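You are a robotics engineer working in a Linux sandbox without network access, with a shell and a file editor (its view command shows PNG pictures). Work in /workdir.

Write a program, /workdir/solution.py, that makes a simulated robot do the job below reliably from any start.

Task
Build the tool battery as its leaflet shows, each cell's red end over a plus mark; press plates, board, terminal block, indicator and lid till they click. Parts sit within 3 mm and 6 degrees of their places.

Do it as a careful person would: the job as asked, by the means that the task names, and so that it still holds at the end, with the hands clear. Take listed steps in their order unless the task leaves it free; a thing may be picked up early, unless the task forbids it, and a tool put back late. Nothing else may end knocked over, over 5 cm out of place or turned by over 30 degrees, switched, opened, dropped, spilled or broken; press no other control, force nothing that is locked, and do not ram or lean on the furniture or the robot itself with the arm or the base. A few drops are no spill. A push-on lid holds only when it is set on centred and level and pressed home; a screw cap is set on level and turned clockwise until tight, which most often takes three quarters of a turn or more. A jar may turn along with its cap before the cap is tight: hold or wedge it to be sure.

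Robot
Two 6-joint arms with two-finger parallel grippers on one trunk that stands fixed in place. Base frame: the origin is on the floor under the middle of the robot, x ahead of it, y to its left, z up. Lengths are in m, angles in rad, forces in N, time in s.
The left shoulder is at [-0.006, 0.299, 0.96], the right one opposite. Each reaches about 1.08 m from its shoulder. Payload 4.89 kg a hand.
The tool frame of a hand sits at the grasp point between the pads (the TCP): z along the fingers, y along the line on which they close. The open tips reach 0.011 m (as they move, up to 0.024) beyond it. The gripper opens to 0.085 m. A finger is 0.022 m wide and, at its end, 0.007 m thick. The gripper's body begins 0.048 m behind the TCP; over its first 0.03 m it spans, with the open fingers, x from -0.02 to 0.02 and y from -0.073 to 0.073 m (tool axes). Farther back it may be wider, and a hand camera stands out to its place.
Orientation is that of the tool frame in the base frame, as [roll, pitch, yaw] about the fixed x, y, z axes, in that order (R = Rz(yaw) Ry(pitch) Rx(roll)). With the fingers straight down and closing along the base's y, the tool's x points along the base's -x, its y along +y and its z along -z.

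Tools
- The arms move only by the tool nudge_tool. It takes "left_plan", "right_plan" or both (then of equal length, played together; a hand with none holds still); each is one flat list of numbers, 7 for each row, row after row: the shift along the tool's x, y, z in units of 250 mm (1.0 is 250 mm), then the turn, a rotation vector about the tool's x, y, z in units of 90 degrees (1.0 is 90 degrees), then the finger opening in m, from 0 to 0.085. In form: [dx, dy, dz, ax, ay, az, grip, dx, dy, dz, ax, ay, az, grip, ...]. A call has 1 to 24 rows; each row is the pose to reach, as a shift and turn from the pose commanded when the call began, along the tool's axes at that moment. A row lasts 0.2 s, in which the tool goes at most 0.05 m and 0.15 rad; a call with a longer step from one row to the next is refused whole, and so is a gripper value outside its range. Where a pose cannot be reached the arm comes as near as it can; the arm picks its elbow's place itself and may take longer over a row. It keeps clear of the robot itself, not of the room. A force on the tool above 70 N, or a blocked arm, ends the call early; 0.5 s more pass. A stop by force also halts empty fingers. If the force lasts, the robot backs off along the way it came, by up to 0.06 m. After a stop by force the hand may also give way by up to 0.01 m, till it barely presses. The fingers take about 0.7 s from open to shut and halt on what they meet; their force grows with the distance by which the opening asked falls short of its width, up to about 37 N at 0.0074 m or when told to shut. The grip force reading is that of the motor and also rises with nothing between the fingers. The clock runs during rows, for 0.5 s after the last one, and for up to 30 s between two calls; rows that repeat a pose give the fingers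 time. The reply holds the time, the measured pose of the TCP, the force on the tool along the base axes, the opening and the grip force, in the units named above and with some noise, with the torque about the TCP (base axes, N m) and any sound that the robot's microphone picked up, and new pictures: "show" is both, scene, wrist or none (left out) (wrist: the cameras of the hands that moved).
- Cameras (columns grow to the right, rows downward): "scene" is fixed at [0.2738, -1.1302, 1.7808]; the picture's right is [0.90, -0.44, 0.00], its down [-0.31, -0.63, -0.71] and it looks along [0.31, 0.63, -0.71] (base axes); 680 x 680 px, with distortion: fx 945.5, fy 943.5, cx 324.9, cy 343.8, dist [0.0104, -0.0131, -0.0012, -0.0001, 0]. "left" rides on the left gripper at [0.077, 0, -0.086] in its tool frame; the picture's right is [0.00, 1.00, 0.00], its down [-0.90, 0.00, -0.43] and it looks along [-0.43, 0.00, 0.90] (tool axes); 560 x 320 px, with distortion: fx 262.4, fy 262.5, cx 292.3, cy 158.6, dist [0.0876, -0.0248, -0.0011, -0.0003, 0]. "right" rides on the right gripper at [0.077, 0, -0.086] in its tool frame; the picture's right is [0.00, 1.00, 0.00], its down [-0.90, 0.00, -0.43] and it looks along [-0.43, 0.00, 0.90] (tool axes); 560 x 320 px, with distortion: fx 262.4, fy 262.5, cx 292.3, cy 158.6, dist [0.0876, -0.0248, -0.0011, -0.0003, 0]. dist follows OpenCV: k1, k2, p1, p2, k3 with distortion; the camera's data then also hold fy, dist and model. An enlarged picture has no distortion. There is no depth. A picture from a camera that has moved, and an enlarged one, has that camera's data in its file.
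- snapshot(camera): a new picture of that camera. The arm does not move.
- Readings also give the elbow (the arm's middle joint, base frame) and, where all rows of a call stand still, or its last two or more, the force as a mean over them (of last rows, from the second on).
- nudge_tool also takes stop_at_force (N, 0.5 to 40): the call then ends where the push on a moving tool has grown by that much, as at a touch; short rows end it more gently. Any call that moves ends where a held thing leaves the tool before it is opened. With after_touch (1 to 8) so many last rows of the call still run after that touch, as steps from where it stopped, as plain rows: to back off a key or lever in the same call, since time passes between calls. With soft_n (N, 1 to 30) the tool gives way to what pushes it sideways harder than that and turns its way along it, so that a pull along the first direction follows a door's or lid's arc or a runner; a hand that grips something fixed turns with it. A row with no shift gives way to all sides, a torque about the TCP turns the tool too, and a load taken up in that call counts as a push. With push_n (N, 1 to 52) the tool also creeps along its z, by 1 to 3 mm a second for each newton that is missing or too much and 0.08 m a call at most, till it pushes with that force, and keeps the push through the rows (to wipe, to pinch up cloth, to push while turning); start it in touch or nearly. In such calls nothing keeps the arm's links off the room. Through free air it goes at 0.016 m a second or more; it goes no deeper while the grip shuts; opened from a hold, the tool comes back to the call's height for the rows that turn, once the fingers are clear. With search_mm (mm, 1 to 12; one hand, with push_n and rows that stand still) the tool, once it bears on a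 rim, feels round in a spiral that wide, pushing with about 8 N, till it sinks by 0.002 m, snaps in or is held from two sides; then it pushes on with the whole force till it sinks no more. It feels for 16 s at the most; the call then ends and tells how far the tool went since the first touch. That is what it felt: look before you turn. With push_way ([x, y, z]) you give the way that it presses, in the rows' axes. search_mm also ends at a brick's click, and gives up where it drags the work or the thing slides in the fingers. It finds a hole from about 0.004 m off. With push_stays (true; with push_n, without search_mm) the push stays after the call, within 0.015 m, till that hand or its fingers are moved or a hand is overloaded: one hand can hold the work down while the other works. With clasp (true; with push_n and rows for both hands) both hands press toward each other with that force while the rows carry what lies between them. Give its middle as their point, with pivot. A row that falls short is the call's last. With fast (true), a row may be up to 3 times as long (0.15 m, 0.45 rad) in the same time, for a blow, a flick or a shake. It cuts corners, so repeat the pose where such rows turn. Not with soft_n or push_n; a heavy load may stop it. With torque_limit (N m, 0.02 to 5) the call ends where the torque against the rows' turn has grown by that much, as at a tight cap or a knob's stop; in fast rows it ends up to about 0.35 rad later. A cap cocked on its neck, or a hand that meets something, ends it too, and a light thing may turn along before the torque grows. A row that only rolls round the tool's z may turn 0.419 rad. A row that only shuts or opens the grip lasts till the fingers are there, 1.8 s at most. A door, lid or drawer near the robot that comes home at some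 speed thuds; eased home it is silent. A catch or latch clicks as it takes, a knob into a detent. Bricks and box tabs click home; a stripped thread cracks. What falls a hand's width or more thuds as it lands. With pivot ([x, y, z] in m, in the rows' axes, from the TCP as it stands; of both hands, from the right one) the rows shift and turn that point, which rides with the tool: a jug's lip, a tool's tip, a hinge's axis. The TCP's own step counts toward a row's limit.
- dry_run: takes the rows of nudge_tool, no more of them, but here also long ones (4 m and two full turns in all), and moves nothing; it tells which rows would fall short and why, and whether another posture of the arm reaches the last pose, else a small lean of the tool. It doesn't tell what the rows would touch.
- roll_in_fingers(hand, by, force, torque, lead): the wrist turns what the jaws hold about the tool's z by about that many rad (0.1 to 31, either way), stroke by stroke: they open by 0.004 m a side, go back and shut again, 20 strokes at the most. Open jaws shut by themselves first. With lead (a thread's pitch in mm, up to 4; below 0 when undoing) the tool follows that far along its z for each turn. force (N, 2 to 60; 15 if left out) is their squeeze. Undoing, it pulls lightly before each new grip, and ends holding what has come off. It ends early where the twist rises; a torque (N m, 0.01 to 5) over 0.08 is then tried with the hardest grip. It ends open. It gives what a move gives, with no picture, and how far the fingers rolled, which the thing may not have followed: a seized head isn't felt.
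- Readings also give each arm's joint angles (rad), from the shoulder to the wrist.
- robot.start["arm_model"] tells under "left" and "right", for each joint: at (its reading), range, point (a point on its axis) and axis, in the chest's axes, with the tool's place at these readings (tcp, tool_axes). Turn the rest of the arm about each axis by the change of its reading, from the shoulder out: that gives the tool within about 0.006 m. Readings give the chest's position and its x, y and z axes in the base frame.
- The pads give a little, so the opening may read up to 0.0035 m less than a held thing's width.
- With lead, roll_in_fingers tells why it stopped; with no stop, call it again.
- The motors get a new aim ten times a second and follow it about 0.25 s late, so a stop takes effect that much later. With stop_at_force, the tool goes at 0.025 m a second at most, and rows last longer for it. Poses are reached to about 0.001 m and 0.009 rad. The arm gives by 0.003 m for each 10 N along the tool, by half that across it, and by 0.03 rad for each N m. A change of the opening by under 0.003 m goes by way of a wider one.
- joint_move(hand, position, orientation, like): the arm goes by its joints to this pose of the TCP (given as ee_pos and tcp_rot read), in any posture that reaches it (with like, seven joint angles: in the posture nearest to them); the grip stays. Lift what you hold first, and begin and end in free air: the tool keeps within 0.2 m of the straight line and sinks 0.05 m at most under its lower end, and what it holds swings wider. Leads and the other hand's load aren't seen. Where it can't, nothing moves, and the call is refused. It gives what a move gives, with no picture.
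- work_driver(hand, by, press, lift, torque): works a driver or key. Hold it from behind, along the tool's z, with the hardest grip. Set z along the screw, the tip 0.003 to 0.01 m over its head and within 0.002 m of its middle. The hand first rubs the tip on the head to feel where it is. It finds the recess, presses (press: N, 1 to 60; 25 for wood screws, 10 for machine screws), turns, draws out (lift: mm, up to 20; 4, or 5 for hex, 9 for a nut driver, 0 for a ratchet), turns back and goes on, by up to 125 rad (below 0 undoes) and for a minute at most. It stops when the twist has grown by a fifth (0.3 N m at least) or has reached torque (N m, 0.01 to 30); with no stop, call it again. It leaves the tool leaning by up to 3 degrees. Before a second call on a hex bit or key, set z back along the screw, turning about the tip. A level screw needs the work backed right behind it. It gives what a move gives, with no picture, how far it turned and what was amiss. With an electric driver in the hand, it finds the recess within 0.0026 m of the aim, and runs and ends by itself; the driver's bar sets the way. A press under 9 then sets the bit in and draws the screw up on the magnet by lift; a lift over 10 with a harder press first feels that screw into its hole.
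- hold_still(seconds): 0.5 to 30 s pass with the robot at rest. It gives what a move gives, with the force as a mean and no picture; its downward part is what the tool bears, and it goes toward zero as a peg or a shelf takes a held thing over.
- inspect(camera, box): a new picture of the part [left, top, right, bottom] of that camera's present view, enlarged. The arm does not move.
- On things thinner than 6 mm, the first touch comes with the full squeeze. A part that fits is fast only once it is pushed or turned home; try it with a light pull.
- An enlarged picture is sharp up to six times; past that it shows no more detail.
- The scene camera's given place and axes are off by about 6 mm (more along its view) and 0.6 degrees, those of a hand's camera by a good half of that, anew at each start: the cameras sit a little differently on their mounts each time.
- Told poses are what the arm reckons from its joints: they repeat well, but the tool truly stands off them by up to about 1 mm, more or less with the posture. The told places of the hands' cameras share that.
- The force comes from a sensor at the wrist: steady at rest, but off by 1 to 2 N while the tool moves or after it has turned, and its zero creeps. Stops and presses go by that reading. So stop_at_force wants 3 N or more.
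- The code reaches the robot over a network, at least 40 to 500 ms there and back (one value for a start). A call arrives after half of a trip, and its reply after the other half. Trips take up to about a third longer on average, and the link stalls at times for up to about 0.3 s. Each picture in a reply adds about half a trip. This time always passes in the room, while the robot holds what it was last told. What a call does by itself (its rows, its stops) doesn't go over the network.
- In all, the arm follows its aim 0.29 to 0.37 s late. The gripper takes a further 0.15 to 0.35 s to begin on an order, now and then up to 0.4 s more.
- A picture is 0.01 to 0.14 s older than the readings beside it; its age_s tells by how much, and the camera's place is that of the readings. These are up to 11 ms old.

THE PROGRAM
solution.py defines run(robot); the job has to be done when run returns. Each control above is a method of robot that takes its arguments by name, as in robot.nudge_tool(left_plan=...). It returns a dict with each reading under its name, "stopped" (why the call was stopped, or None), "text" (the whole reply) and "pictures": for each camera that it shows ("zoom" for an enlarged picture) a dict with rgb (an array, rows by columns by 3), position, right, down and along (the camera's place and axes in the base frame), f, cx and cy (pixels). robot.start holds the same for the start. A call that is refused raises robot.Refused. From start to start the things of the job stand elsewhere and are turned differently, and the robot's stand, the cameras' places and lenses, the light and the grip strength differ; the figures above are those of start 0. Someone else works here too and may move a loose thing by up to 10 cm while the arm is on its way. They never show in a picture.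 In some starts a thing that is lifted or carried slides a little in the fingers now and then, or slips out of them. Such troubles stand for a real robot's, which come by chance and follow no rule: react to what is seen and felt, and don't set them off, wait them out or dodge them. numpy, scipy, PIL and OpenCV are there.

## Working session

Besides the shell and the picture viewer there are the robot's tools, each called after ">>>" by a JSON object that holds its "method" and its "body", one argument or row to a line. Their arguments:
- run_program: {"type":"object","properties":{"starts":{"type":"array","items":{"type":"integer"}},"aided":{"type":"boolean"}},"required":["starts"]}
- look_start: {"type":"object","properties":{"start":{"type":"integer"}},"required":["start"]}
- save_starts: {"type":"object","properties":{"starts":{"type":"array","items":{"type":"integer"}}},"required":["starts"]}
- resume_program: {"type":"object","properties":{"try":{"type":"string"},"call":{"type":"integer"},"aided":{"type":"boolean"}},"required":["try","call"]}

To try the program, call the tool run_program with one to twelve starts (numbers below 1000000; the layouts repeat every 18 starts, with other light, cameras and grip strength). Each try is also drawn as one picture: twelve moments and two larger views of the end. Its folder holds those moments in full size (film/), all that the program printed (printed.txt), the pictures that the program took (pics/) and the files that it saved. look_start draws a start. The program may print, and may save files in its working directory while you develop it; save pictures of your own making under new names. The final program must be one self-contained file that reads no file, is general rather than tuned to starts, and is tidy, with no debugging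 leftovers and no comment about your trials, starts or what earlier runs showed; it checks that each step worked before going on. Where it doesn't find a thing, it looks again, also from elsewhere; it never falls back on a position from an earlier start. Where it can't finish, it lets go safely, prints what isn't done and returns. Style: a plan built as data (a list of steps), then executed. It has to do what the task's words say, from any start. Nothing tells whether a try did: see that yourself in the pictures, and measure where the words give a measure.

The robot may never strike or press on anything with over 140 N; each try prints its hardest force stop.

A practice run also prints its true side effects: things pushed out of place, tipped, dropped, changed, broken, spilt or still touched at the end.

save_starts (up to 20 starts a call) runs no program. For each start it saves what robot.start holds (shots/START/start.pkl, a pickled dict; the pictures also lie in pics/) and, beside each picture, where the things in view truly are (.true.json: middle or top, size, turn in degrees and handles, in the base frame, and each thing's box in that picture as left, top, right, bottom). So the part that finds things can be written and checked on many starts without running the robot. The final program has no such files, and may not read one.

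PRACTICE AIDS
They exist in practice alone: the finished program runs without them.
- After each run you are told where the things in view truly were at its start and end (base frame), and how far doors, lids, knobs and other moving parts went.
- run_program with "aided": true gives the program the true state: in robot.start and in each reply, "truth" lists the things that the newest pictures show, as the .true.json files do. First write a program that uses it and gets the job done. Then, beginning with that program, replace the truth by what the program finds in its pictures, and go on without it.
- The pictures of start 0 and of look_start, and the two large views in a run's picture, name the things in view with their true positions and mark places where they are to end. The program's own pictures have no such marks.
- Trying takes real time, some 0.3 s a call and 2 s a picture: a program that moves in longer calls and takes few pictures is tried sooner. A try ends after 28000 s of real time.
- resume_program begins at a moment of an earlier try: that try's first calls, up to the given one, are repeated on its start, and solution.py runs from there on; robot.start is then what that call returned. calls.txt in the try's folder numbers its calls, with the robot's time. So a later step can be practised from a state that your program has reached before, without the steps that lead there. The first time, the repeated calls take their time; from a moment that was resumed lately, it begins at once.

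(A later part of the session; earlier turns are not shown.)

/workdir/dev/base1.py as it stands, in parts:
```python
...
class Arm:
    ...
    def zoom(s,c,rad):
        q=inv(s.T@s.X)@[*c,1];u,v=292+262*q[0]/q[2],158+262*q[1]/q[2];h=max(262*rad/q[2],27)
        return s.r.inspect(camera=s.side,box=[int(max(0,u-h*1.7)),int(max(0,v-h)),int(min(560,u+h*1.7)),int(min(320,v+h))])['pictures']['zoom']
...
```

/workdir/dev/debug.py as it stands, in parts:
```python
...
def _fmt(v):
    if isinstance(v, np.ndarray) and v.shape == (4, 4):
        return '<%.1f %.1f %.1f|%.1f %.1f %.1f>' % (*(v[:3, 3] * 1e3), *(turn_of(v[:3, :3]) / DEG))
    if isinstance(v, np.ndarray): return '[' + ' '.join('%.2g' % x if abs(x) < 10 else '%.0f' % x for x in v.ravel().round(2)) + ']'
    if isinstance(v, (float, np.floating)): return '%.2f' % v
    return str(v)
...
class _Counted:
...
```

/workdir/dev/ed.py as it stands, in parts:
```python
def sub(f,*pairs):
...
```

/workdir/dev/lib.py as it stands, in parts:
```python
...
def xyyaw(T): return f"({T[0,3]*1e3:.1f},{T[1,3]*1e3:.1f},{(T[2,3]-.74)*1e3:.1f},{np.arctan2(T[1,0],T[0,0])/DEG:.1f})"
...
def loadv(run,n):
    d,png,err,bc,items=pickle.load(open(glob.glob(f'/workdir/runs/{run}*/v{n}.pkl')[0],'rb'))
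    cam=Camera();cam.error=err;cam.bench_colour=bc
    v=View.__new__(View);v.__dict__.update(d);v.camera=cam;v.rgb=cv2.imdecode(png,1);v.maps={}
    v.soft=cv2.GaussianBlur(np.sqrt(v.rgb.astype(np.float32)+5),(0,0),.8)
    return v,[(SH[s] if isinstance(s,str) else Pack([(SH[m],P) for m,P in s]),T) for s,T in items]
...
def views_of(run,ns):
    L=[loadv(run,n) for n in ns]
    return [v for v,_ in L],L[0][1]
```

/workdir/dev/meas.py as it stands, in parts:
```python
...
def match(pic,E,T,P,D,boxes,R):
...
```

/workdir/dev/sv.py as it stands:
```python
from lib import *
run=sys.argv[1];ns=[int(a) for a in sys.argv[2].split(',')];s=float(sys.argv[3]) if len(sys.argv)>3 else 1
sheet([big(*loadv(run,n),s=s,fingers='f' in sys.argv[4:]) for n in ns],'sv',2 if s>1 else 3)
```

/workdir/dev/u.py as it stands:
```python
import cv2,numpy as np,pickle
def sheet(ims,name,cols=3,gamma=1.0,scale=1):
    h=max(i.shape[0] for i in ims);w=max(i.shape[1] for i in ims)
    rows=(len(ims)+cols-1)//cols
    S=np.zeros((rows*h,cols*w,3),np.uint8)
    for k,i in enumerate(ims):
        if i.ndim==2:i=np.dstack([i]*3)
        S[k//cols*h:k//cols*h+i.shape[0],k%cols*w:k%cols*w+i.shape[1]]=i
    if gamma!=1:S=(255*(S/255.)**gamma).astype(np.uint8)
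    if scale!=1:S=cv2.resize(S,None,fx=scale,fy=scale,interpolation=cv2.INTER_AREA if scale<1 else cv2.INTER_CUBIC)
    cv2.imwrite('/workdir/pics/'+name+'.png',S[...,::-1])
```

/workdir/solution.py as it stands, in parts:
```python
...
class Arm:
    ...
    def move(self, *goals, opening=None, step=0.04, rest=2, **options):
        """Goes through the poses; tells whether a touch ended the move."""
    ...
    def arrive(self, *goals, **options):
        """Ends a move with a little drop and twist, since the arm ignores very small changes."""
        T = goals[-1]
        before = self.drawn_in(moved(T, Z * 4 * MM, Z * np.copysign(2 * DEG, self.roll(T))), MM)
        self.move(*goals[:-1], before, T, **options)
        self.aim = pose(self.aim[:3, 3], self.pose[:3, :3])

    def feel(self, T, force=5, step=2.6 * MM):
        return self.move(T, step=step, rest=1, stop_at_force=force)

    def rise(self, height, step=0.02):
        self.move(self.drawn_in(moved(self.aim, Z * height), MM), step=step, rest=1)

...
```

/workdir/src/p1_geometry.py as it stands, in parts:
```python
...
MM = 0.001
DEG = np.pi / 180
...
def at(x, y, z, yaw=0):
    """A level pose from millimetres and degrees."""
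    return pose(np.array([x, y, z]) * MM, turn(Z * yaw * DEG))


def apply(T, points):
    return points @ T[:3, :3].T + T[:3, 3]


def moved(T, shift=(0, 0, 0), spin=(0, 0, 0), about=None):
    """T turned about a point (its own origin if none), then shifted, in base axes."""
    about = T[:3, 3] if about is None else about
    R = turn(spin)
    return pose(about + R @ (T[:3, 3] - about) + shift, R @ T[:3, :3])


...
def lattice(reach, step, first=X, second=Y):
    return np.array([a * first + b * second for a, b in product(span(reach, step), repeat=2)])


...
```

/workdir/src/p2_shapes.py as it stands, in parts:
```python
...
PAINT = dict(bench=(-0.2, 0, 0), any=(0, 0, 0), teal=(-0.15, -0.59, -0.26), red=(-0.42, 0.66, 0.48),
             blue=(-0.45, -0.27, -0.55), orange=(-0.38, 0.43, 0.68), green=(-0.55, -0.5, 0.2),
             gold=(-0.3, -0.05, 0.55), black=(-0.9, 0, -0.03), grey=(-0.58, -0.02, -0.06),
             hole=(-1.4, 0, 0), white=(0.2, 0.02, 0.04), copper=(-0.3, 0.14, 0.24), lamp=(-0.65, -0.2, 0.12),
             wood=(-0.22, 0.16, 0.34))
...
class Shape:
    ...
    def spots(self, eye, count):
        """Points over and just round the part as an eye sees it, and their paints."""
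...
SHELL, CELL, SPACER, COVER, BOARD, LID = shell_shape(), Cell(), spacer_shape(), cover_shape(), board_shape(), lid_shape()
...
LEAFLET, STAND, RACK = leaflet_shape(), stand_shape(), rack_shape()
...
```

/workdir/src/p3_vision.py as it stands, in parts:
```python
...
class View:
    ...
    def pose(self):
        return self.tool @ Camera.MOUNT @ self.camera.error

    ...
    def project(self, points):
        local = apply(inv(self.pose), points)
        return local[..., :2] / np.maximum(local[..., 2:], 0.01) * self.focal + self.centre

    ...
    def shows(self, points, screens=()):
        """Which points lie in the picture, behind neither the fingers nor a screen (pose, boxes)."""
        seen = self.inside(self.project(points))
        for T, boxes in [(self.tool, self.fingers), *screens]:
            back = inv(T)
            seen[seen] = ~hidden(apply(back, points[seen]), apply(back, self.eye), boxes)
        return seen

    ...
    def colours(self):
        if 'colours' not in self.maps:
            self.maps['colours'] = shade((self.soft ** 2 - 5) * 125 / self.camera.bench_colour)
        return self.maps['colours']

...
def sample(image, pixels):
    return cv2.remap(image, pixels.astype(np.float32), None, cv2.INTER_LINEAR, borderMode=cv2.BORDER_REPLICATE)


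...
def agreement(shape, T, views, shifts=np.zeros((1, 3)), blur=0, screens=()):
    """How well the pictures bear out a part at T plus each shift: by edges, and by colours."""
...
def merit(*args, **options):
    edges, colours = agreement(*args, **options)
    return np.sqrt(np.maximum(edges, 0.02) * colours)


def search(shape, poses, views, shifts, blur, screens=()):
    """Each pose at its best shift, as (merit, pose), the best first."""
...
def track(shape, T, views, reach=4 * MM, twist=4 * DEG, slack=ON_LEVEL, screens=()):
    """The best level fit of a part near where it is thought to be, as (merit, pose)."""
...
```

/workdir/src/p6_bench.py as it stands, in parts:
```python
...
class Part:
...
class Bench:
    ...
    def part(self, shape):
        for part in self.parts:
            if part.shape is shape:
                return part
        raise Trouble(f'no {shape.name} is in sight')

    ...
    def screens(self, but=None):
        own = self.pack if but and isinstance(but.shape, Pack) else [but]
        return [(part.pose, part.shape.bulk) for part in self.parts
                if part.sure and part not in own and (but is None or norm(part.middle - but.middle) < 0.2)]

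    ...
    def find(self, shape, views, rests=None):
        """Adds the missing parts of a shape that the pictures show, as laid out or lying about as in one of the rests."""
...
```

```bash
cd /workdir; grep -E '^calib|^found' runs/017_start58/log.txt | cut -c1-200; for s in 54 55 57 58 59 60 61 62 63 64 65 66; do echo $s $(grep ' off' runs/017_start$s/log.txt | awk '{printf "%s ", $2}'); done; cd dev; python3 sv.py 017_start58 88,89 1.3; python3 -c "
from lib import *
for n in (86,88,89,96,97): v,it=loadv('017_start58',n); print(n,xyyaw(it[0][1]),xyyaw(v.tool),v.eye)
"
```

```text
calib [.77 .79 .79 .84 .81 .8 .79 .79] <-.6 -.4 -5.5|.1 -.1 -.3> <890.4 -284.0 740.0|0 0 -2.3>
found 24 unsure red plate blue plate missing
54 1.16 .28 .71 .49 .33 .42 1.03
55 .73 .31 .38 .59 .36 .30 .38 .39 1.10 .19 .47 .16 .12 .25 1.27 .69 1.22 1.57
57 .72 .46 .35 .35 .70 .40 .77 .96 .99 .71 .62 .22 .35 .64 .74 .78 .21 .26 1.01
58 .26 .61 .67 .33 .30 .37 .58 2.27 2.02 1.90 2.82 2.75 2.78 1.51 1.86 1.75 1.22 .30 .11 .10 .25 .47
59 1.02 .19 .16 .74 .36 .52 1.56 .43 .36 .21 .33 .55 .21 .77 .36 .53 .72 .38 1.33
60 .85 .24 .77 .58 .36 .46 1.02 .42 .24 .87 .97 .23 .72 .70 .64 .13 .67 .93 .71
61 .92 .32 .28 .39 .66 .24 .60 .99 .44 .49 .43 .72 .53 .38 .68 .14 .60 .47 .58
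62 .32 2.46 .71 1.14 .35 .31 .13 .75 .57 .25 .54 .67 1.79 1.16 .65 .39 .06 .77 1.03 .63
63 .15 .10 .18 .54 .62 .20 .12 .39 .38 .26 .32 .06 .65 .57 .36 .10 .54 .71 .25
64 .82 .03 1.32 .44 .36 .39 .09 1.06 1.16 .87 .76 .79 .67 .20 .45 .41 .25 .09 .77
65 .28 .76 .17 .55 .74 .25 .19 .61 .37 .46 1.13 .77 .54 .13 .49 .30 .24 .04 .57
66 .29 .65 .82 .21 .12 .21 .44 .38 .40 .34 .38 .75 1.02 .37 .92 .29 .16 .46 .46
86 (894.1,-283.8,0.0,-2.4) (893.5,-284.6,80.2,-92.7) [ 0.89020854 -0.36400042  0.91061994]
88 (894.3,-284.2,0.0,-2.3) (894.9,-272.2,145.9,-92.2) [ 0.89214208 -0.3516199   0.97632067]
89 (891.5,-284.0,33.4,-92.1) (894.9,-272.2,145.9,-92.2) [ 0.89214208 -0.3516199   0.97632067]
96 (894.1,-284.4,0.0,-2.3) (905.7,-284.5,145.6,177.7) [ 0.82617754 -0.28201839  0.9759385 ]
97 (891.4,-284.4,33.4,-92.1) (905.7,-284.5,145.6,177.7) [ 0.82617754 -0.28201839  0.9759385 ]
```

View /workdir/pics/sv.png

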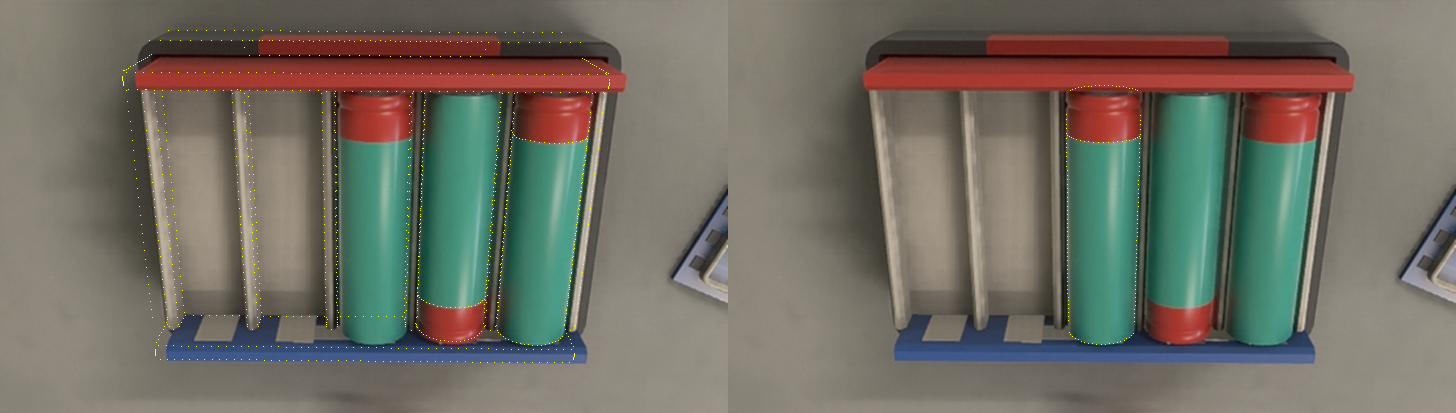

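```bash
cd /workdir; grep -n -A16 '== spacer' runs/017_start58/log.txt | cut -c1-170; grep -n -A62 '== red plate' runs/017_start62/log.txt | grep -v -E 'hunt|exam| hand ' | cut -c1-170
```

```text
103:== spacer 334.40 call172
104- hold <0 5.0 33.6|121.0 121.0 -12.7>
105- see spacer .80 <-.1 -1.1 0|0 0 -.1> v62
106- gap 24.80 [-.1 -.6 1.2] <-.5 -.1 -.9|-.3 -.2 0>
107- got .58 <.1 -.4 0|0 0 -.1> <-.4 .8 1.0|.3 .2 .1> v63
108- hand .66 gain .01 <0 -.1 0|.2 0 .1> v64
109- see pack .61 <.4 .4 0|0 0 0> v65
110- hand .65 gain .01 <0 -.1 0|0 0 .1> v66
111- in True .00 <-.3 .1 .1|-.1 -.3 .3> [.9 .1 -.5] 0
112- see pack .60 <2.9 -.6 0|0 0 0> v67
113- see spacer .71 <-.7 .3 0|0 0 .4> v68
114- off 2.27 .00 .36
115-== upper cell 1 365.50 call190
116- hold <0 0 17.7|180.0 0 0>
117- see cell .84 <-.3 .6 0|0 0 .2> v69
118- gap 18.00 [-.3 .6 .7] <-.1 -.4 -.3|.2 -.1 .1>
119- got .64 <-.1 0 0|0 0 .4> <-.2 .1 -.5|0 -.3 -.3> v70
9:== red plate 59.70 call29
10-settle red plate .66 <748.9 55.0 745.1|0 0 -96.4> .63 <749.4 54.8 745.3|1.2 -1.7 -96.2> .63 <749.4 54.8 745.3|1.3 -1.7 -96.2>
11-evidence 5.30
15- hold <0 0 48.2|180.0 0 0>
16- see red plate .76 <0 .3 0|0 0 -.1> v10
17- gap 4.10 [-.1 .4 0] <.1 .5 -.6|-.2 0 .1>
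18- got .63 <.1 0 0|0 0 .3> <.1 0 .7|0 0 0> v11
20- see pack .64 <0 -.3 0|0 0 .1> v13
22- in True .00 <.3 .1 15.0|.2 -.2 .1> [.1 0 -.6] 0
24- in True .00 <1.0 -.3 15.3|.2 0 .1> [.1 0 -.6] 0
26- in True .00 <-.6 0 16.0|-.3 0 0> [.1 .4 -.2] 0
28- in True .00 <.2 .5 15.8|-.1 -.1 .1> [0 .1 .3] 0
30- in True .00 <-.2 -.7 15.6|-.1 .4 -.1> [-.3 -.4 .3] 0
32- in True .00 <1.0 .6 16.6|0 -.1 -.1> [-.2 -.1 -1] 0
34- in True .00 <-.5 -.9 16.2|0 -.2 -.2> [-.1 -.1 -1.1] 0
36- in True .00 <.9 -1.1 17.2|-.1 .1 .1> [0 -.3 -.2] 0
38- in True .00 <-1.5 1.1 18.4|-.1 .2 -.1> [-.9 .1 1.2] 0
40- in True .00 <1.7 -.7 17.4|-.1 .2 0> [.3 -.2 -.3] 0
42- in True .00 <-2.4 .3 18.8|0 -.2 0> [-.1 0 .5] 0
43-TROUBLE red plate the red plate does not go in call92
44- recover <788.7 -238.4 815.5|-162.0 -78.1 -.4> 4.10 
46- see plate stand .51 <-.9 -.6 0|0 0 -.3> v26
48- in True .00 <.3 -.4 -.3|-.1 0 .1> [.2 -.4 1.2] 0
49-find red plate .73 <748.2 55.3 744.5|0 -.6 -97.1> .73 <748.2 55.3 744.5|-.1 -.6 -97.1>
50-find lid .49 <773.1 -193.2 740.1|0 0 141.4> .45 <770.4 -186.7 750.1|0 0 141.4>
54-settle red plate .63 <748.1 55.3 744.2|0 0 -96.9> .65 <747.2 55.2 744.7|-1.1 .5 -97.3> .64 <748.4 55.3 745.6|1.4 -1.5 -97.0>
55-evidence 5.32
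59- hold <-36.0 0 48.2|180.0 0 0>
60- see red plate .73 <-1.6 0 0|0 0 -.4> v34
61- gap 4.10 [.3 -1 .6] <-.1 .2 -.3|.4 .1 -.1>
62- got .72 <2.7 -.3 0|0 0 .1> <-7.8 .2 -6.7|.4 8.1 0> v35
64- see pack .68 <2.0 -.2 0|0 0 -.3> v37
66- in True .00 <-.3 -.4 -.4|0 0 0> [-.3 .2 .6] 1
67- see pack .73 <-.9 .1 0|0 0 -.3> v39
68- see red plate .71 <-1.0 -.2 0|0 0 -.4> v40
69- off .32 .00 .10
70-== blue plate 326.00 call138
71-settle blue plate .69 <788.1 50.5 745.1|0 0 83.0> .70 <787.4 50.6 745.3|1.0 .8 83.0> .70 <787.4 50.6 745.3|.9 .7 83.0>
```

```bash
cd /workdir/dev; python3 sv.py 017_start58 67,68 1.2 && cp ../pics/sv.png ../pics/a.png; python3 sv.py 017_start62 13,14,24,35,37,39 0.8 && cp ../pics/sv.png ../pics/b.png; cd ..; sed -n '1,2p;71,110p' runs/017_start62/log.txt | grep -v -E 'hunt|exam| hand ' | cut -c1-170
```

```text
calib [.77 .72 .71 .75 .84 .81 .78 .79] <3.5 -.2 -1.3|0 .1 -.1> <762.5 -214.4 740.1|0 0 51.7>
found 23 unsure red plate blue plate missing lid
settle blue plate .69 <788.1 50.5 745.1|0 0 83.0> .70 <787.4 50.6 745.3|1.0 .8 83.0> .70 <787.4 50.6 745.3|.9 .7 83.0>
evidence 6.01
 hold <36.0 0 48.2|0 180.0 0>
 see blue plate .70 <0 .3 0|0 0 -.3> v44
 gap 4.10 [.1 .3 -.3] <.6 .2 .4|.4 0 .2>
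 got .77 <1.8 -.2 0|0 0 .1> <-4.5 .3 8.0|-.3 8.2 -.3> v45
 see pack .59 <-.2 -.4 0|0 0 .1> v47
 in True .00 <.3 .4 17.1|.3 .3 0> [-.3 -1.1 -.7] 0
 in True .00 <-2.3 .4 16.1|0 .2 0> [.1 .2 -.4] 0
 in True .00 <.2 .3 7.7|.1 .4 -.1> [.3 -.1 -.7] 0
 in True .00 <-.4 -1.8 3.0|.2 .5 .1> [.3 -.4 -.4] 0
 push 12 True <.3 -.3 -2.6|-.3 .4 -.2> [-.3 .3 1.1] 0
 push 22 True <.5 .2 -2.5|-.3 .5 -.2> [-.2 .2 2] 0
 push 34 True <1.6 .6 5.3|-.1 .1 .1> [-1.3 1.9 1.7] 0
 press <-1.5 .9 -9.6|-.2 0 .1> [0 .2 2] 0
 see pack .63 <0 1.0 0|0 0 -.3> v52
 see blue plate .72 <-1.6 1.0 0|0 0 -2.1> v53
 off 2.46 .00 1.81
TROUBLE blue plate the blue plate has not clicked call182
gone lid .22
find blue plate .64 <740.5 -185.9 753.9|12.2 4.7 -128.8> .61 <736.2 -182.7 753.9|6.9 13.9 -128.3>
find lid .44 <889.9 -467.6 740.1|0 0 .4> .34 <753.4 -211.2 750.1|0 0 51.0>
settle blue plate .63 <740.2 -185.6 753.8|11.3 5.6 -128.9> .62 <740.1 -185.8 754.1|11.6 4.2 -128.6> .62 <740.1 -185.7 754.1|11.6 4.2 -128.6>
evidence 7.70
 hold <-5.0 0 49.1|179.0 0 18.8>
 see blue plate .81 <.1 0 0|0 0 .1> v60
```

View /workdir/pics/a.png

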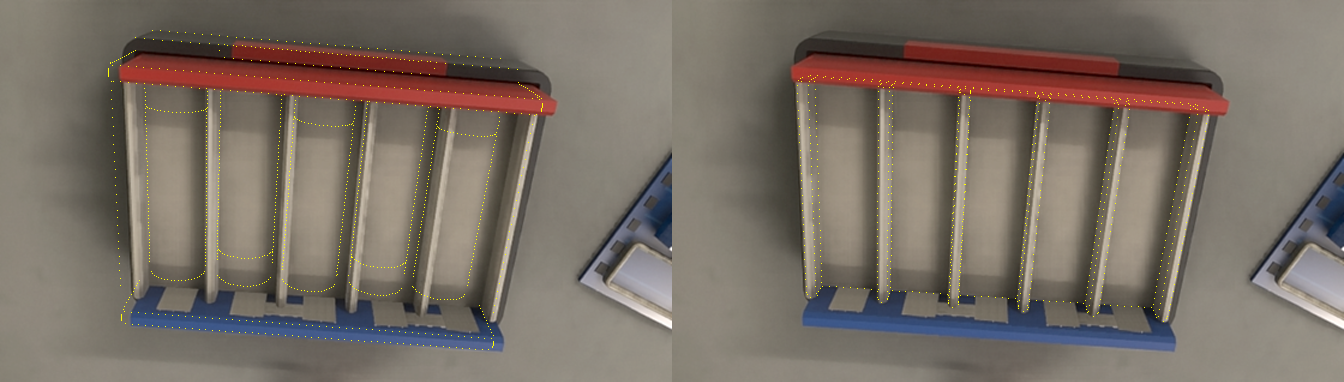

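View /workdir/pics/b.png

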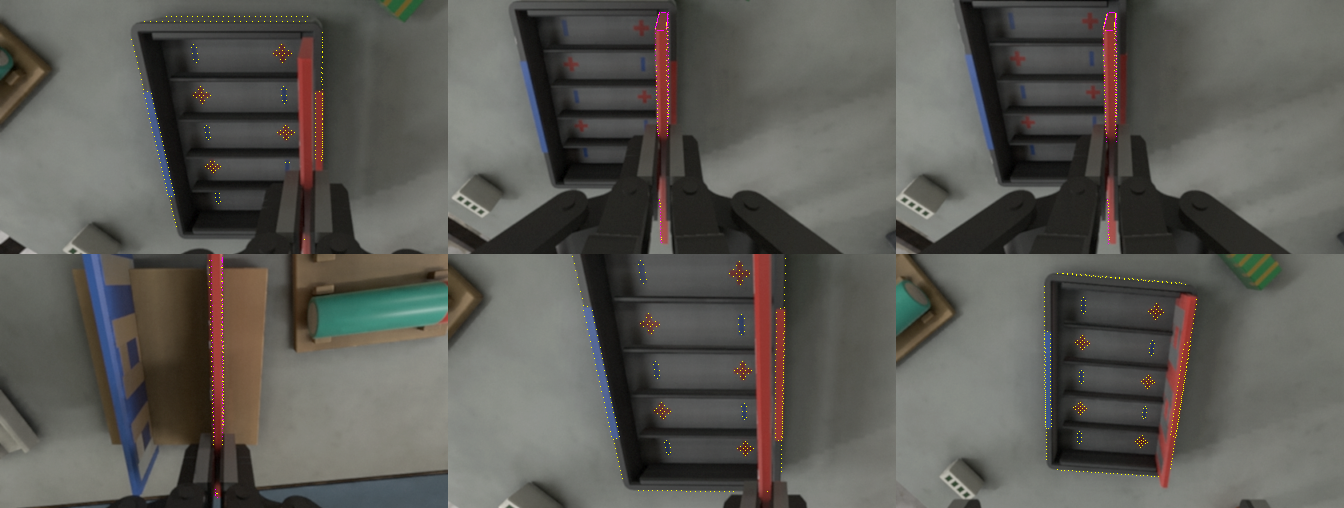

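```bash
cd /workdir; cat > dev/stats.py <<'E'
import glob,sys,re,collections
for f in sorted(sum([glob.glob(f'/workdir/runs/{p}*/log.txt') for p in sys.argv[1:]],[])):
    cur=None;D=collections.OrderedDict()
    for l in open(f):
        if l.startswith('=='): cur=re.match(r'== (.*?) [\d.]+ call',l).group(1);D[cur]=[]
        elif l.startswith(' in '): D[cur].append(re.search(r'<\S+ \S+ (\S+)\|',l).group(1))
        elif l.startswith(' push'): D[cur].append('p'+l.split()[1])
        elif l.startswith(' press'): D[cur].append('PRESS')
        elif l.startswith(' slid'): D[cur].append('slid')
        elif l.startswith('TROUBLE') and cur: D[cur].append('T')
    print(f.split('/')[-2],'; '.join(f"{k}: {' '.join(v)}" for k,v in D.items() if len([x for x in v if x[0]!='p'])>1 or 'p34' in v))
E
python3 dev/stats.py 014 016_start5[126] 017 | cut -c1-420; grep -h '^found' runs/01[4-7]*/log.txt | sort | uniq -c
```

```text
014_start45 red plate: 18.3 .6; blue plate: 15.9 .3; lower cell 1: T 16.2; spacer: 21.8 21.8 1.8; cover: 1.1 T T T T T
014_start49 cover: T 2.5 2.5 2.3 2.4 2.5 2.4 2.4 2.4 2.5 T 1.0; lid: 21.1 24.4 2.0 p12
016_start51 red plate: T -.3
016_start52 red plate: .4 1.1
016_start56 indicator: T .7
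017_start54 spacer: T T T T T T T T T T T T T T
017_start55 lower cell 3: T 15.4; upper cell 1: T 7.9; lid: 24.1 23.9 24.0 23.8 23.9 24.2 24.0 23.9 24.0 23.7 23.8 T T T T T T T T T T T T T T
017_start57 board: T .3; catch: slid 2.0
017_start58 upper cell 3: 14.7 T PRESS T T PRESS T T PRESS; indicator: T T .8; lid: 8.2 1.3 p12 p22
017_start59 catch: T 0
017_start60 
017_start61 spacer: slid 1.4; indicator: T 1.0
017_start62 red plate: 15.0 15.3 16.0 15.8 15.6 16.6 16.2 17.2 18.4 17.4 18.8 T -.3 -.4; blue plate: 17.1 16.1 7.7 3.0 p12 p22 p34 PRESS T slid -3.9 p12 p22; lid: T 1.5 p12
017_start63 upper cell 3: slid 15.3; indicator: T .4
017_start64 
017_start65 blue plate: T .4; spacer: slid -.1
017_start66 
      1 found 20 shell <809.5 -319.8 739.5|0 0 -29.2> leaflet <956.9 -344.5 744.5|45.9 -48.1 -83.4> lid <899.9 -531.5 739.5|0 0 -91.1> cover <770.9 -472.0 739.5|0 0 -85.3> red plate <731.0 -39.0 744.5|0 0 -91.7> blue plate <770.9 -42.4 744.5|0 0 88.4> spacer <1046.0 -24.2 739.5|0 0 27.1> board <749.0 -212.9 739.5|0 0 -177.1> catch <917.8 -326.0 739.5|0 0 67.9> indicator <623.7 -374.7 739.5|0 0 100.3>
      1 found 20 shell <912.9 -233.0 739.6|0 0 2.4> leaflet <1082.0 -301.6 744.6|47.4 -45.5 -78.8> lid <953.3 -582.2 739.6|0 0 -84.6> cover <966.7 -360.4 739.6|0 0 84.7> red plate <877.8 -71.6 744.6|0 0 -88.8> blue plate <917.4 -70.6 744.6|0 0 91.9> spacer <1012.8 -12.3 739.6|0 0 79.0> board <765.9 -312.7 739.6|0 0 5.0> catch <1017.6 -255.9 739.6|0 0 64.8> terminal block <791.6 -244.6 739.6|0 0 53.9>
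      1 found 23 unsure cover red plate blue plate terminal block missing indicator
      1 found 23 unsure red plate blue plate missing lid
      3 found 24 unsure lid red plate blue plate missing
     13 found 24 unsure red plate blue plate missing
```

```bash
cd /workdir; grep -h 'left the tool' runs/0{09,1}*/log.txt | grep TROUBLE | cut -c1-40 | tr '\n' ';'; echo; ls -d runs/0{09,1}* | wc -l; cd dev; cat > t7.py <<'E'
from lib import *
import re
VERBOSE=False
for run in sorted(glob.glob('/workdir/runs/01[67]*')):
    r=run.split('/')[-1];L=open(run+'/log.txt').read()
    ns=[int(n) for n in re.findall(r'^survey v(\d+)',L,re.M)][:6]
    m=re.findall(r' see lid (\S+) .* v(\d+)\n gap',L)
    if not m: continue
    V,items=views_of(r,ns);v,it=loadv(r,m[-1][1]);T=it[0][1]
    scr=[(P,s.bulk) for s,P in items if s in (SHELL,LEAFLET)]
    s,T=track(LID,T,V,screens=scr);e,c=agreement(LID,T,V,screens=scr)
    s2,T2=track(LID,T@at(8,0,0,180),V,8*MM,screens=scr)
    cols={}
    for view in V:
        pts,pa=LID.spots(apply(inv(T),view.eye),3000);pts=apply(T,pts);seen=view.shows(pts,scr)
        if seen.sum()>50:
            C=sample(view.colours(),view.project(pts[seen])[None])[0]
            for k in set(pa[seen]): cols.setdefault(list(PAINT)[k],[]).append(C[pa[seen]==k])
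    print(r,'%.2f e%.2f c%.2f flip %.2f close %s'%(s,e[0],c[0],s2,m[-1][0]),*[f'{k}{np.median(np.vstack(v),0).round(2)}' for k,v in cols.items()])
E
python3 t7.py
```

```text
TROUBLE lower cell 3 stopped in row 11 (;TROUBLE upper cell 4 stopped in row 4 (r;TROUBLE upper cell 4 stopped in row 13 (;TROUBLE red plate the held thing left th;TROUBLE lower cell 1 the held thing left;TROUBLE lower cell 3 the held thing left;TROUBLE upper cell 1 the held thing left;TROUBLE lid the held thing left the tool;TROUBLE indicator the held thing left th;TROUBLE blue plate the held thing left t;
32
016_start51 0.72 e0.71 c0.74 flip 0.58 close .77 black[-1.06 -0.01 -0.03] grey[-0.6  -0.03 -0.08] hole[-1.72 -0.03 -0.05] bench[-0.38 -0.01 -0.  ]
016_start52 0.73 e0.73 c0.74 flip 0.57 close .75 bench[-0.37 -0.01 -0.  ] grey[-0.54 -0.03 -0.07] hole[-1.63 -0.02 -0.02] black[-1.03 -0.01 -0.03]
016_start56 0.72 e0.67 c0.79 flip 0.58 close .71 bench[-0.31 -0.   -0.  ] grey[-0.5  -0.02 -0.07] hole[-1.31 -0.   -0.01] black[-0.96  0.   -0.02]
017_start55 0.74 e0.74 c0.74 flip 0.61 close .74 bench[-0.24 -0.01 -0.  ] black[-1.   -0.   -0.01] hole[-1.83 -0.02 -0.01] grey[-0.47 -0.03 -0.08]
017_start57 0.07 e0.01 c0.27 flip 0.12 close .71 bench[-0.22 -0.   -0.01] grey[-0.03  0.   -0.  ] hole[-0.01 -0.   -0.01] black[ 0.02  0.   -0.01]
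017_start58 0.10 e0.05 c0.20 flip 0.10 close .74 bench[ 0.02 -0.01  0.  ] black[ 0.03 -0.01  0.01] hole[ 0.03 -0.01  0.01] grey[ 0.03 -0.01  0.01]
017_start59 0.70 e0.66 c0.75 flip 0.53 close .70 bench[-0.3  -0.02 -0.  ] grey[-0.51 -0.04 -0.08] hole[-2.1  -0.02 -0.01] black[-1.01 -0.01 -0.01]
017_start60 0.73 e0.67 c0.79 flip 0.54 close .77 bench[-0.28 -0.   -0.01] grey[-0.47 -0.02 -0.07] hole[-1.94 -0.01  0.01] black[-0.94  0.   -0.01]
017_start61 0.06 e0.02 c0.17 flip 0.06 close .74 bench[ 0.12 -0.01 -0.02] grey[ 0.11 -0.01 -0.02] hole[ 0.06 -0.   -0.01] black[ 0.02 -0.01 -0.02]
017_start62 0.72 e0.68 c0.76 flip 0.56 close .70 bench[-0.4  -0.01 -0.01] grey[-0.52 -0.03 -0.08] black[-0.98 -0.   -0.02] hole[-1.66 -0.02 -0.02]
017_start63 0.69 e0.64 c0.73 flip 0.56 close .72 bench[-0.27  0.   -0.01] grey[-0.51 -0.02 -0.07] hole[-1.59 -0.   -0.02] black[-0.93 -0.   -0.03]
017_start64 0.73 e0.69 c0.76 flip 0.58 close .73 bench[-0.22 -0.01  0.01] grey[-0.48 -0.02 -0.06] hole[-1.66 -0.01  0.  ] black[-1.  0.  0.]
017_start65 0.68 e0.64 c0.72 flip 0.53 close .69 bench[-0.31 -0.02 -0.01] grey[-0.53 -0.04 -0.08] hole[-2.03 -0.03 -0.02] black[-0.99 -0.02 -0.01]
017_start66 0.70 e0.65 c0.75 flip 0.57 close .71 bench[-0.32 -0.01 -0.02] grey[-0.51 -0.03 -0.08] hole[-1.55 -0.03 -0.04] black[-0.99 -0.01 -0.03]
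```

```bash
cd /workdir/dev; cat ed.py; python3 - <<'E'
from ed import sub
sub('p3','''    rough = search(shape, [moved(T, spin=Z * a, about=spot) for a in yaws], views, lattice(5 * step, step), step / 2, screens)
    if rough[0][0] < 0.3:
        return rough[0]
    return max((track(shape, T, views, 1.2 * step, 6 * DEG, screens=screens)
                for score, T in rough[:4] if score >= 0.75 * rough[0][0]), key=lambda item: item[0])
''','''    shifts = lattice((8 if shape is LID else 5) * step, step)
    rough = search(shape, [moved(T, spin=Z * a, about=spot) for a in yaws], views, shifts, step / 2, screens)
    if rough[0][0] < 0.3:
        return rough[0]

    def closely(poses):
        return [track(shape, T, views, 1.2 * step, 6 * DEG, screens=screens) for T in poses]

    fit = best(closely(T for score, T in rough[:4] if score >= 0.75 * rough[0][0]))
    return best([fit] + closely(fit[1] @ T for T in LOOKALIKES.get(shape, ()) if rest[2, 2] > 0.9))
''','''def search(shape''','''def best(fits):
    return max(fits, key=lambda fit: fit[0])


def search(shape''',
"max((track(shape, T, views, 6 * MM, 5 * DEG) for _, T in rough[:3]), key=lambda item: item[0])","best(track(shape, T, views, 6 * MM, 5 * DEG) for _, T in rough[:3])",
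"max(((merit(shape, P, [view])[0] - 0.04 * k, P) for k, P in enumerate(fits)), key=lambda item: item[0])","best((merit(shape, P, [view])[0] - 0.04 * k, P) for k, P in enumerate(fits))")
sub('p2','''LEAFLET_REST =''','''# Poses, relative to the true one, in which a part looks nearly the same.
LOOKALIKES = {SPACER: (at(-22, 0, 0), at(22, 0, 0)), COVER: (at(0, 0, 0, 180), at(-14, 0, 0, 180)),
              BOARD: (at(-2, 0, 0, 180),), LID: (at(0, 0, 0, 180), at(10, 0, 0, 180))}
LEAFLET_REST =''')
E
cat > t8.py <<'E'
from lib import *
import re
VERBOSE=False
for run in sorted(sum([glob.glob(f'/workdir/runs/{p}*') for p in sys.argv[1:]],[])):
    r=run.split('/')[-1];L=open(run+'/log.txt').read()
    ns=[int(n) for n in re.findall(r'^survey v(\d+)',L,re.M)][:6]
    V,items=views_of(r,ns);b=Bench();t=time.time()
    b.parts=[Part(s,T) for s,T in items if s in (SHELL,LEAFLET)];b.height=b.part(SHELL).pose[2,3]
    for sh in (LID,COVER,SPACER,BOARD): b.find(sh,V)
    print(r,*['%s %.2f'%(p.shape.name,merit(p.shape,p.pose,V,screens=b.screens(p))[0]) for p in b.parts[2:]],'%.0fs'%(time.time()-t))
E
python3 t8.py 016 017
```

```text
def sub(f,*pairs):
    p='/workdir/src/'+__import__('glob').glob('/workdir/src/'+f+'*')[0].split('/')[-1]
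    s=open(p).read()
    for a,b in zip(pairs[::2],pairs[1::2]):
        if isinstance(a,tuple):
            i=s.index(a[0]);j=s.index(a[1],i) if a[1] else len(s);s=s[:i]+b+s[j:]
        else:
            assert s.count(a)==1,(s.count(a),a)
            s=s.replace(a,b)
    open(p,'w').write(s)
016_start42 lid 0.69 cover 0.79 spacer 0.80 board 0.63 8s
016_start50 lid 0.70 cover 0.75 spacer 0.77 board 0.64 9s
016_start51 lid 0.72 cover 0.78 spacer 0.81 board 0.64 6s
016_start52 lid 0.73 cover 0.78 spacer 0.78 board 0.66 5s
016_start53 lid 0.68 cover 0.76 spacer 0.78 board 0.68 6s
016_start56 lid 0.72 cover 0.79 spacer 0.62 board 0.67 7s
017_start54 lid 0.70 cover 0.72 spacer 0.82 board 0.66 5s
017_start55 lid 0.74 cover 0.76 spacer 0.82 board 0.65 5s
017_start57 lid 0.69 cover 0.78 spacer 0.81 board 0.64 5s
017_start58 lid 0.73 cover 0.79 spacer 0.80 board 0.63 7s
017_start59 lid 0.70 cover 0.75 spacer 0.81 board 0.64 5s
017_start60 lid 0.73 cover 0.81 spacer 0.85 board 0.63 6s
017_start61 lid 0.77 cover 0.78 spacer 0.80 board 0.64 5s
017_start62 lid 0.72 cover 0.77 spacer 0.80 board 0.66 4s
017_start63 lid 0.69 cover 0.71 spacer 0.80 board 0.61 7s
017_start64 lid 0.74 cover 0.79 spacer 0.76 board 0.68 4s
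017_start65 lid 0.68 cover 0.73 spacer 0.64 board 0.65 5s
017_start66 lid 0.70 cover 0.79 spacer 0.78 board 0.64 4s
```

```bash
cd /workdir; ls runs/001*/ runs/001*/pics runs/002*/pics 2>/dev/null | head -60
```

```text
runs/002_start0/pics:
000_left.json
000_left.png
000_right.json
000_right.png
000_scene.json
000_scene.png
001_zoom.json
001_zoom.png
002_zoom.json
002_zoom.png
003_zoom.json
003_zoom.png
004_zoom.json
004_zoom.png
005_zoom.json
005_zoom.png
006_zoom.json
006_zoom.png
007_zoom.json
007_zoom.png
008_zoom.json
008_zoom.png
009_zoom.json
009_zoom.png
010_zoom.json
010_zoom.png
011_zoom.json
011_zoom.png
012_zoom.json
012_zoom.png
013_zoom.json
013_zoom.png
014_zoom.json
014_zoom.png
```

```bash
cd /workdir; ls runs | head -8; cd dev; python3 -c "
from u import *
import glob
ims=[cv2.imread(f)[...,::-1] for f in sorted(glob.glob('/workdir/runs/002_start0/pics/*zoom.png'))]
print([i.shape[:2] for i in ims])
sheet(ims,'a',5,scale=.35)"
```

```text
002_start0
003_start0
004_start10
004_start3
005_start18
005_start20
005_start23
005_start25
[(680, 680), (680, 680), (680, 680), (680, 680), (680, 680), (680, 680), (680, 680), (680, 680), (680, 680), (680, 680), (680, 680), (680, 680), (680, 680), (680, 680)]
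```

View /workdir/pics/a.png

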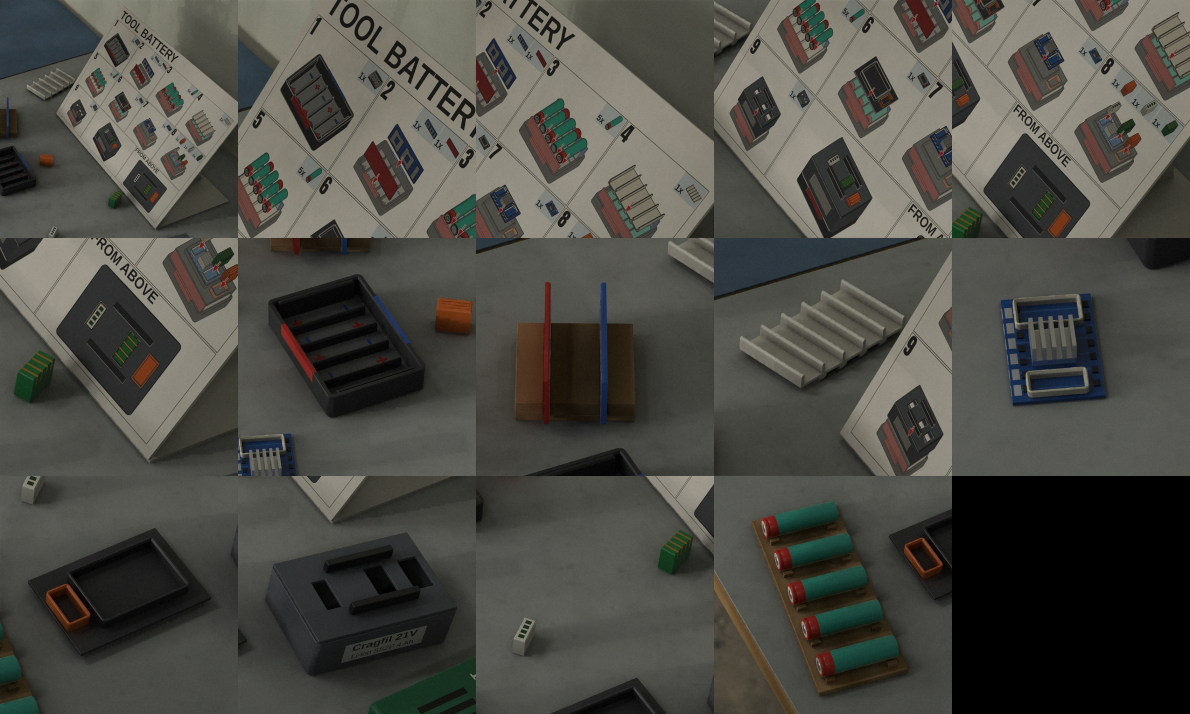

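```bash
cd /workdir; sed -n 36,58p runs/017_start62/calls.txt | tr '\n' ';'; cat > dev/x1.py <<'E'

def run(robot):
    arm = Arm(robot, 'right'); arm.opening = 0
    T0 = arm.pose
    def rep(tag): print(tag, _fmt(inv(T0) @ arm.pose), _fmt(arm.force), _fmt(np.array(arm.reply['right_moment'])*100), arm.clicks)
    def pic(): robot.inspect(camera='right', box=[252, 10, 332, 90])
    rep('start'); pic()
    for yaw in (0, 0.7, -0.7):
        T = moved(T0, spin=Z * yaw * DEG)
        arm.arrive(T)
        arm.feel(moved(T, -Z * 0.012)); rep(f'yaw {yaw}'); pic()
        if yaw == 0:
            arm.move(moved(arm.aim, -Z * 2.5 * MM), rest=3); rep(' pressed')
        arm.rise(0.012)
E
cat src/p*.py dev/debug.py dev/x1.py > solution.py
```

```text
36 96.8 s inspect;37 109.5 s nudge_tool;38 109.8 s inspect;39 112.0 s nudge_tool;40 114.2 s nudge_tool;41 116.2 s nudge_tool;42 116.6 s inspect;43 118.3 s nudge_tool;44 124.2 s nudge_tool;45 126.8 s nudge_tool;46 127.1 s inspect;47 127.7 s inspect;48 129.1 s nudge_tool;49 130.9 s nudge_tool;50 131.2 s inspect;51 133.3 s nudge_tool;52 134.8 s nudge_tool;53 136.5 s nudge_tool;54 136.8 s inspect;55 138.8 s nudge_tool;56 140.1 s nudge_tool;57 141.8 s nudge_tool;58 142.2 s inspect;
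```

>>> {"method": "resume_program", "body": {
  "try": "017_start62",
  "call": 50
}}

```text
start 62: the program crashed; ended at 132 s after 0 calls; force stops 0; side effects: tp red is still touched; picture: runs/018_start62/film.png
truly, at the start (base frame, m): black pack shell middle [0.763, -0.214, 0.751], turned 52.0 degrees; teal cell middle [0.669, 0.037, 0.755], turned -90.0 degrees; teal cell middle [0.669, 0.001, 0.755], turned -90.0 degrees; teal cell middle [0.669, -0.035, 0.755], turned -90.0 degrees; teal cell middle [0.669, -0.071, 0.755], turned -90.0 degrees; teal cell middle [0.669, -0.107, 0.755], turned -90.0 degrees; teal cell middle [0.646, -0.393, 0.755], turned -83.0 degrees; teal cell middle [0.65, -0.429, 0.755], turned -83.0 degrees; teal cell middle [0.655, -0.464, 0.755], turned -83.0 degrees; teal cell middle [0.659, -0.5, 0.755], turned -83.0 degrees; teal cell middle [0.663, -0.536, 0.755], turned -83.0 degrees; ribbed cell spacer middle [0.927, 0.071, 0.748], turned 12.0 degrees; black cell cover middle [0.771, -0.539, 0.749], turned -78.0 degrees; orange release catch middle [0.772, -0.361, 0.752], turned -90.0 degrees; red contact plate middle [0.749, 0.055, 0.765], turned -96.0 degrees; blue contact plate middle [0.789, 0.051, 0.765], turned -96.0 degrees
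truly, at the end (base frame, m): black pack shell middle [0.763, -0.214, 0.751], turned 52.0 degrees; teal cell middle [0.669, 0.037, 0.755], turned -90.0 degrees; teal cell middle [0.669, 0.001, 0.755], turned -90.0 degrees; teal cell middle [0.669, -0.035, 0.755], turned -90.0 degrees; teal cell middle [0.669, -0.071, 0.755], turned -90.0 degrees; teal cell middle [0.669, -0.107, 0.755], turned -90.0 degrees; teal cell middle [0.646, -0.393, 0.755], turned -83.0 degrees; teal cell middle [0.65, -0.429, 0.755], turned -83.0 degrees; teal cell middle [0.655, -0.464, 0.755], turned -83.0 degrees; teal cell middle [0.659, -0.5, 0.755], turned -83.0 degrees; teal cell middle [0.663, -0.536, 0.755], turned -83.0 degrees; ribbed cell spacer middle [0.927, 0.071, 0.748], turned 12.0 degrees; black cell cover middle [0.771, -0.539, 0.749], turned -78.0 degrees; orange release catch middle [0.772, -0.361, 0.752], turned -90.0 degrees; red contact plate middle [0.791, -0.236, 0.787], turned 52.0 degrees; blue contact plate middle [0.789, 0.051, 0.765], turned -96.0 degrees
Traceback (most recent call last):
  File "solution.py", line 1789, in run
    arm = Arm(robot, 'right'); arm.opening = 0
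  File "solution.py", line 722, in __init__
    self.camera, self.lens = Camera(), robot.start['pictures'][side]
                                       ~~~~~~~~~~~~~~~~~~~~~~~^^^^^^
KeyError: 'right'
```

```bash
cd /workdir; cat > dev/mkx.py <<'E'
import sys,pickle,glob,numpy as np,base64
start=int(sys.argv[1]);S=pickle.load(open(f'/workdir/shots/{start%18}/start.pkl','rb'))
base={'arm_model':S['arm_model'],'pictures':{k:{kk:vv for kk,vv in S['pictures'][k].items() if kk!='rgb'} for k in('left','right')}}
src=''.join(open(f).read() for f in sorted(glob.glob('/workdir/src/p*.py'))+['/workdir/dev/debug.py'])
src+=f'''
import base64 as _b
def _patch(robot):
    base=_pk.loads(_b.b64decode({base64.b64encode(pickle.dumps(base))!r}))
    for p in base['pictures'].values(): p['rgb']=np.zeros((320,560,3),np.uint8)
    r=_Counted(robot); r.start={{**base,**robot.start,'pictures':base['pictures']}}
    return r
'''+open(sys.argv[2]).read()
open('/workdir/solution.py','w').write(src)
E
sed -i "s/^    arm = Arm(robot/    robot = _patch(robot); arm = Arm(robot/" dev/x1.py; python3 dev/mkx.py 62 dev/x1.py
```

```text
(no output)
```

>>> {"method": "resume_program", "body": {
  "try": "017_start62",
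  "call": 50
}}

```text
start 62: the program ran to its end; ended at 151 s after 14 calls; force stops 0; side effects: tp red is still touched; picture: runs/019_start62/film.png
truly, at the start (base frame, m): black pack shell middle [0.763, -0.214, 0.751], turned 52.0 degrees; teal cell middle [0.669, 0.037, 0.755], turned -90.0 degrees; teal cell middle [0.669, 0.001, 0.755], turned -90.0 degrees; teal cell middle [0.669, -0.035, 0.755], turned -90.0 degrees; teal cell middle [0.669, -0.071, 0.755], turned -90.0 degrees; teal cell middle [0.669, -0.107, 0.755], turned -90.0 degrees; teal cell middle [0.646, -0.393, 0.755], turned -83.0 degrees; teal cell middle [0.65, -0.429, 0.755], turned -83.0 degrees; teal cell middle [0.655, -0.464, 0.755], turned -83.0 degrees; teal cell middle [0.659, -0.5, 0.755], turned -83.0 degrees; teal cell middle [0.663, -0.536, 0.755], turned -83.0 degrees; ribbed cell spacer middle [0.927, 0.071, 0.748], turned 12.0 degrees; black cell cover middle [0.771, -0.539, 0.749], turned -78.0 degrees; orange release catch middle [0.772, -0.361, 0.752], turned -90.0 degrees; red contact plate middle [0.749, 0.055, 0.765], turned -96.0 degrees; blue contact plate middle [0.789, 0.051, 0.765], turned -96.0 degrees
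truly, at the end (base frame, m): black pack shell middle [0.763, -0.214, 0.751], turned 51.0 degrees; teal cell middle [0.669, 0.037, 0.755], turned -90.0 degrees; teal cell middle [0.669, 0.001, 0.755], turned -90.0 degrees; teal cell middle [0.669, -0.107, 0.755], turned -90.0 degrees; teal cell middle [0.646, -0.393, 0.755], turned -83.0 degrees; teal cell middle [0.65, -0.429, 0.755], turned -83.0 degrees; teal cell middle [0.655, -0.464, 0.755], turned -83.0 degrees; teal cell middle [0.659, -0.5, 0.755], turned -83.0 degrees; teal cell middle [0.663, -0.536, 0.755], turned -83.0 degrees; ribbed cell spacer middle [0.927, 0.071, 0.748], turned 12.0 degrees; black cell cover middle [0.771, -0.539, 0.749], turned -78.0 degrees; orange release catch middle [0.772, -0.361, 0.752], turned -90.0 degrees; red contact plate middle [0.791, -0.237, 0.787], turned 51.0 degrees; blue contact plate middle [0.789, 0.051, 0.765], turned -96.0 degrees; green terminal block middle [0.864, -0.197, 0.753], turned 13.0 degrees; white charge indicator middle [0.631, -0.212, 0.749], turned -179.0 degrees
start <0.0 0.0 0.0|0.0 -0.0 0.0> [-9.7 6.4 -7.4] [-96 -137 -5] 0
yaw 0 <0.4 -0.1 7.9|0.0 -0.0 0.0> [-0.5 -0.1 -0.1] [3 -7 0] 0
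 pressed <0.3 -0.1 10.4|0.0 -0.0 0.0> [-0.7 0.3 0.2] [-1 -10 -1] 0
yaw 0.7 <0.0 -0.4 12.7|-0.1 0.1 -0.8> [0.3 0.1 -0.3] [1 4 0] 0
yaw -0.7 <-0.2 0.2 12.2|-0.1 -0.5 1.0> [0.3 0.7 -0.3] [-12 5 2] 0
```

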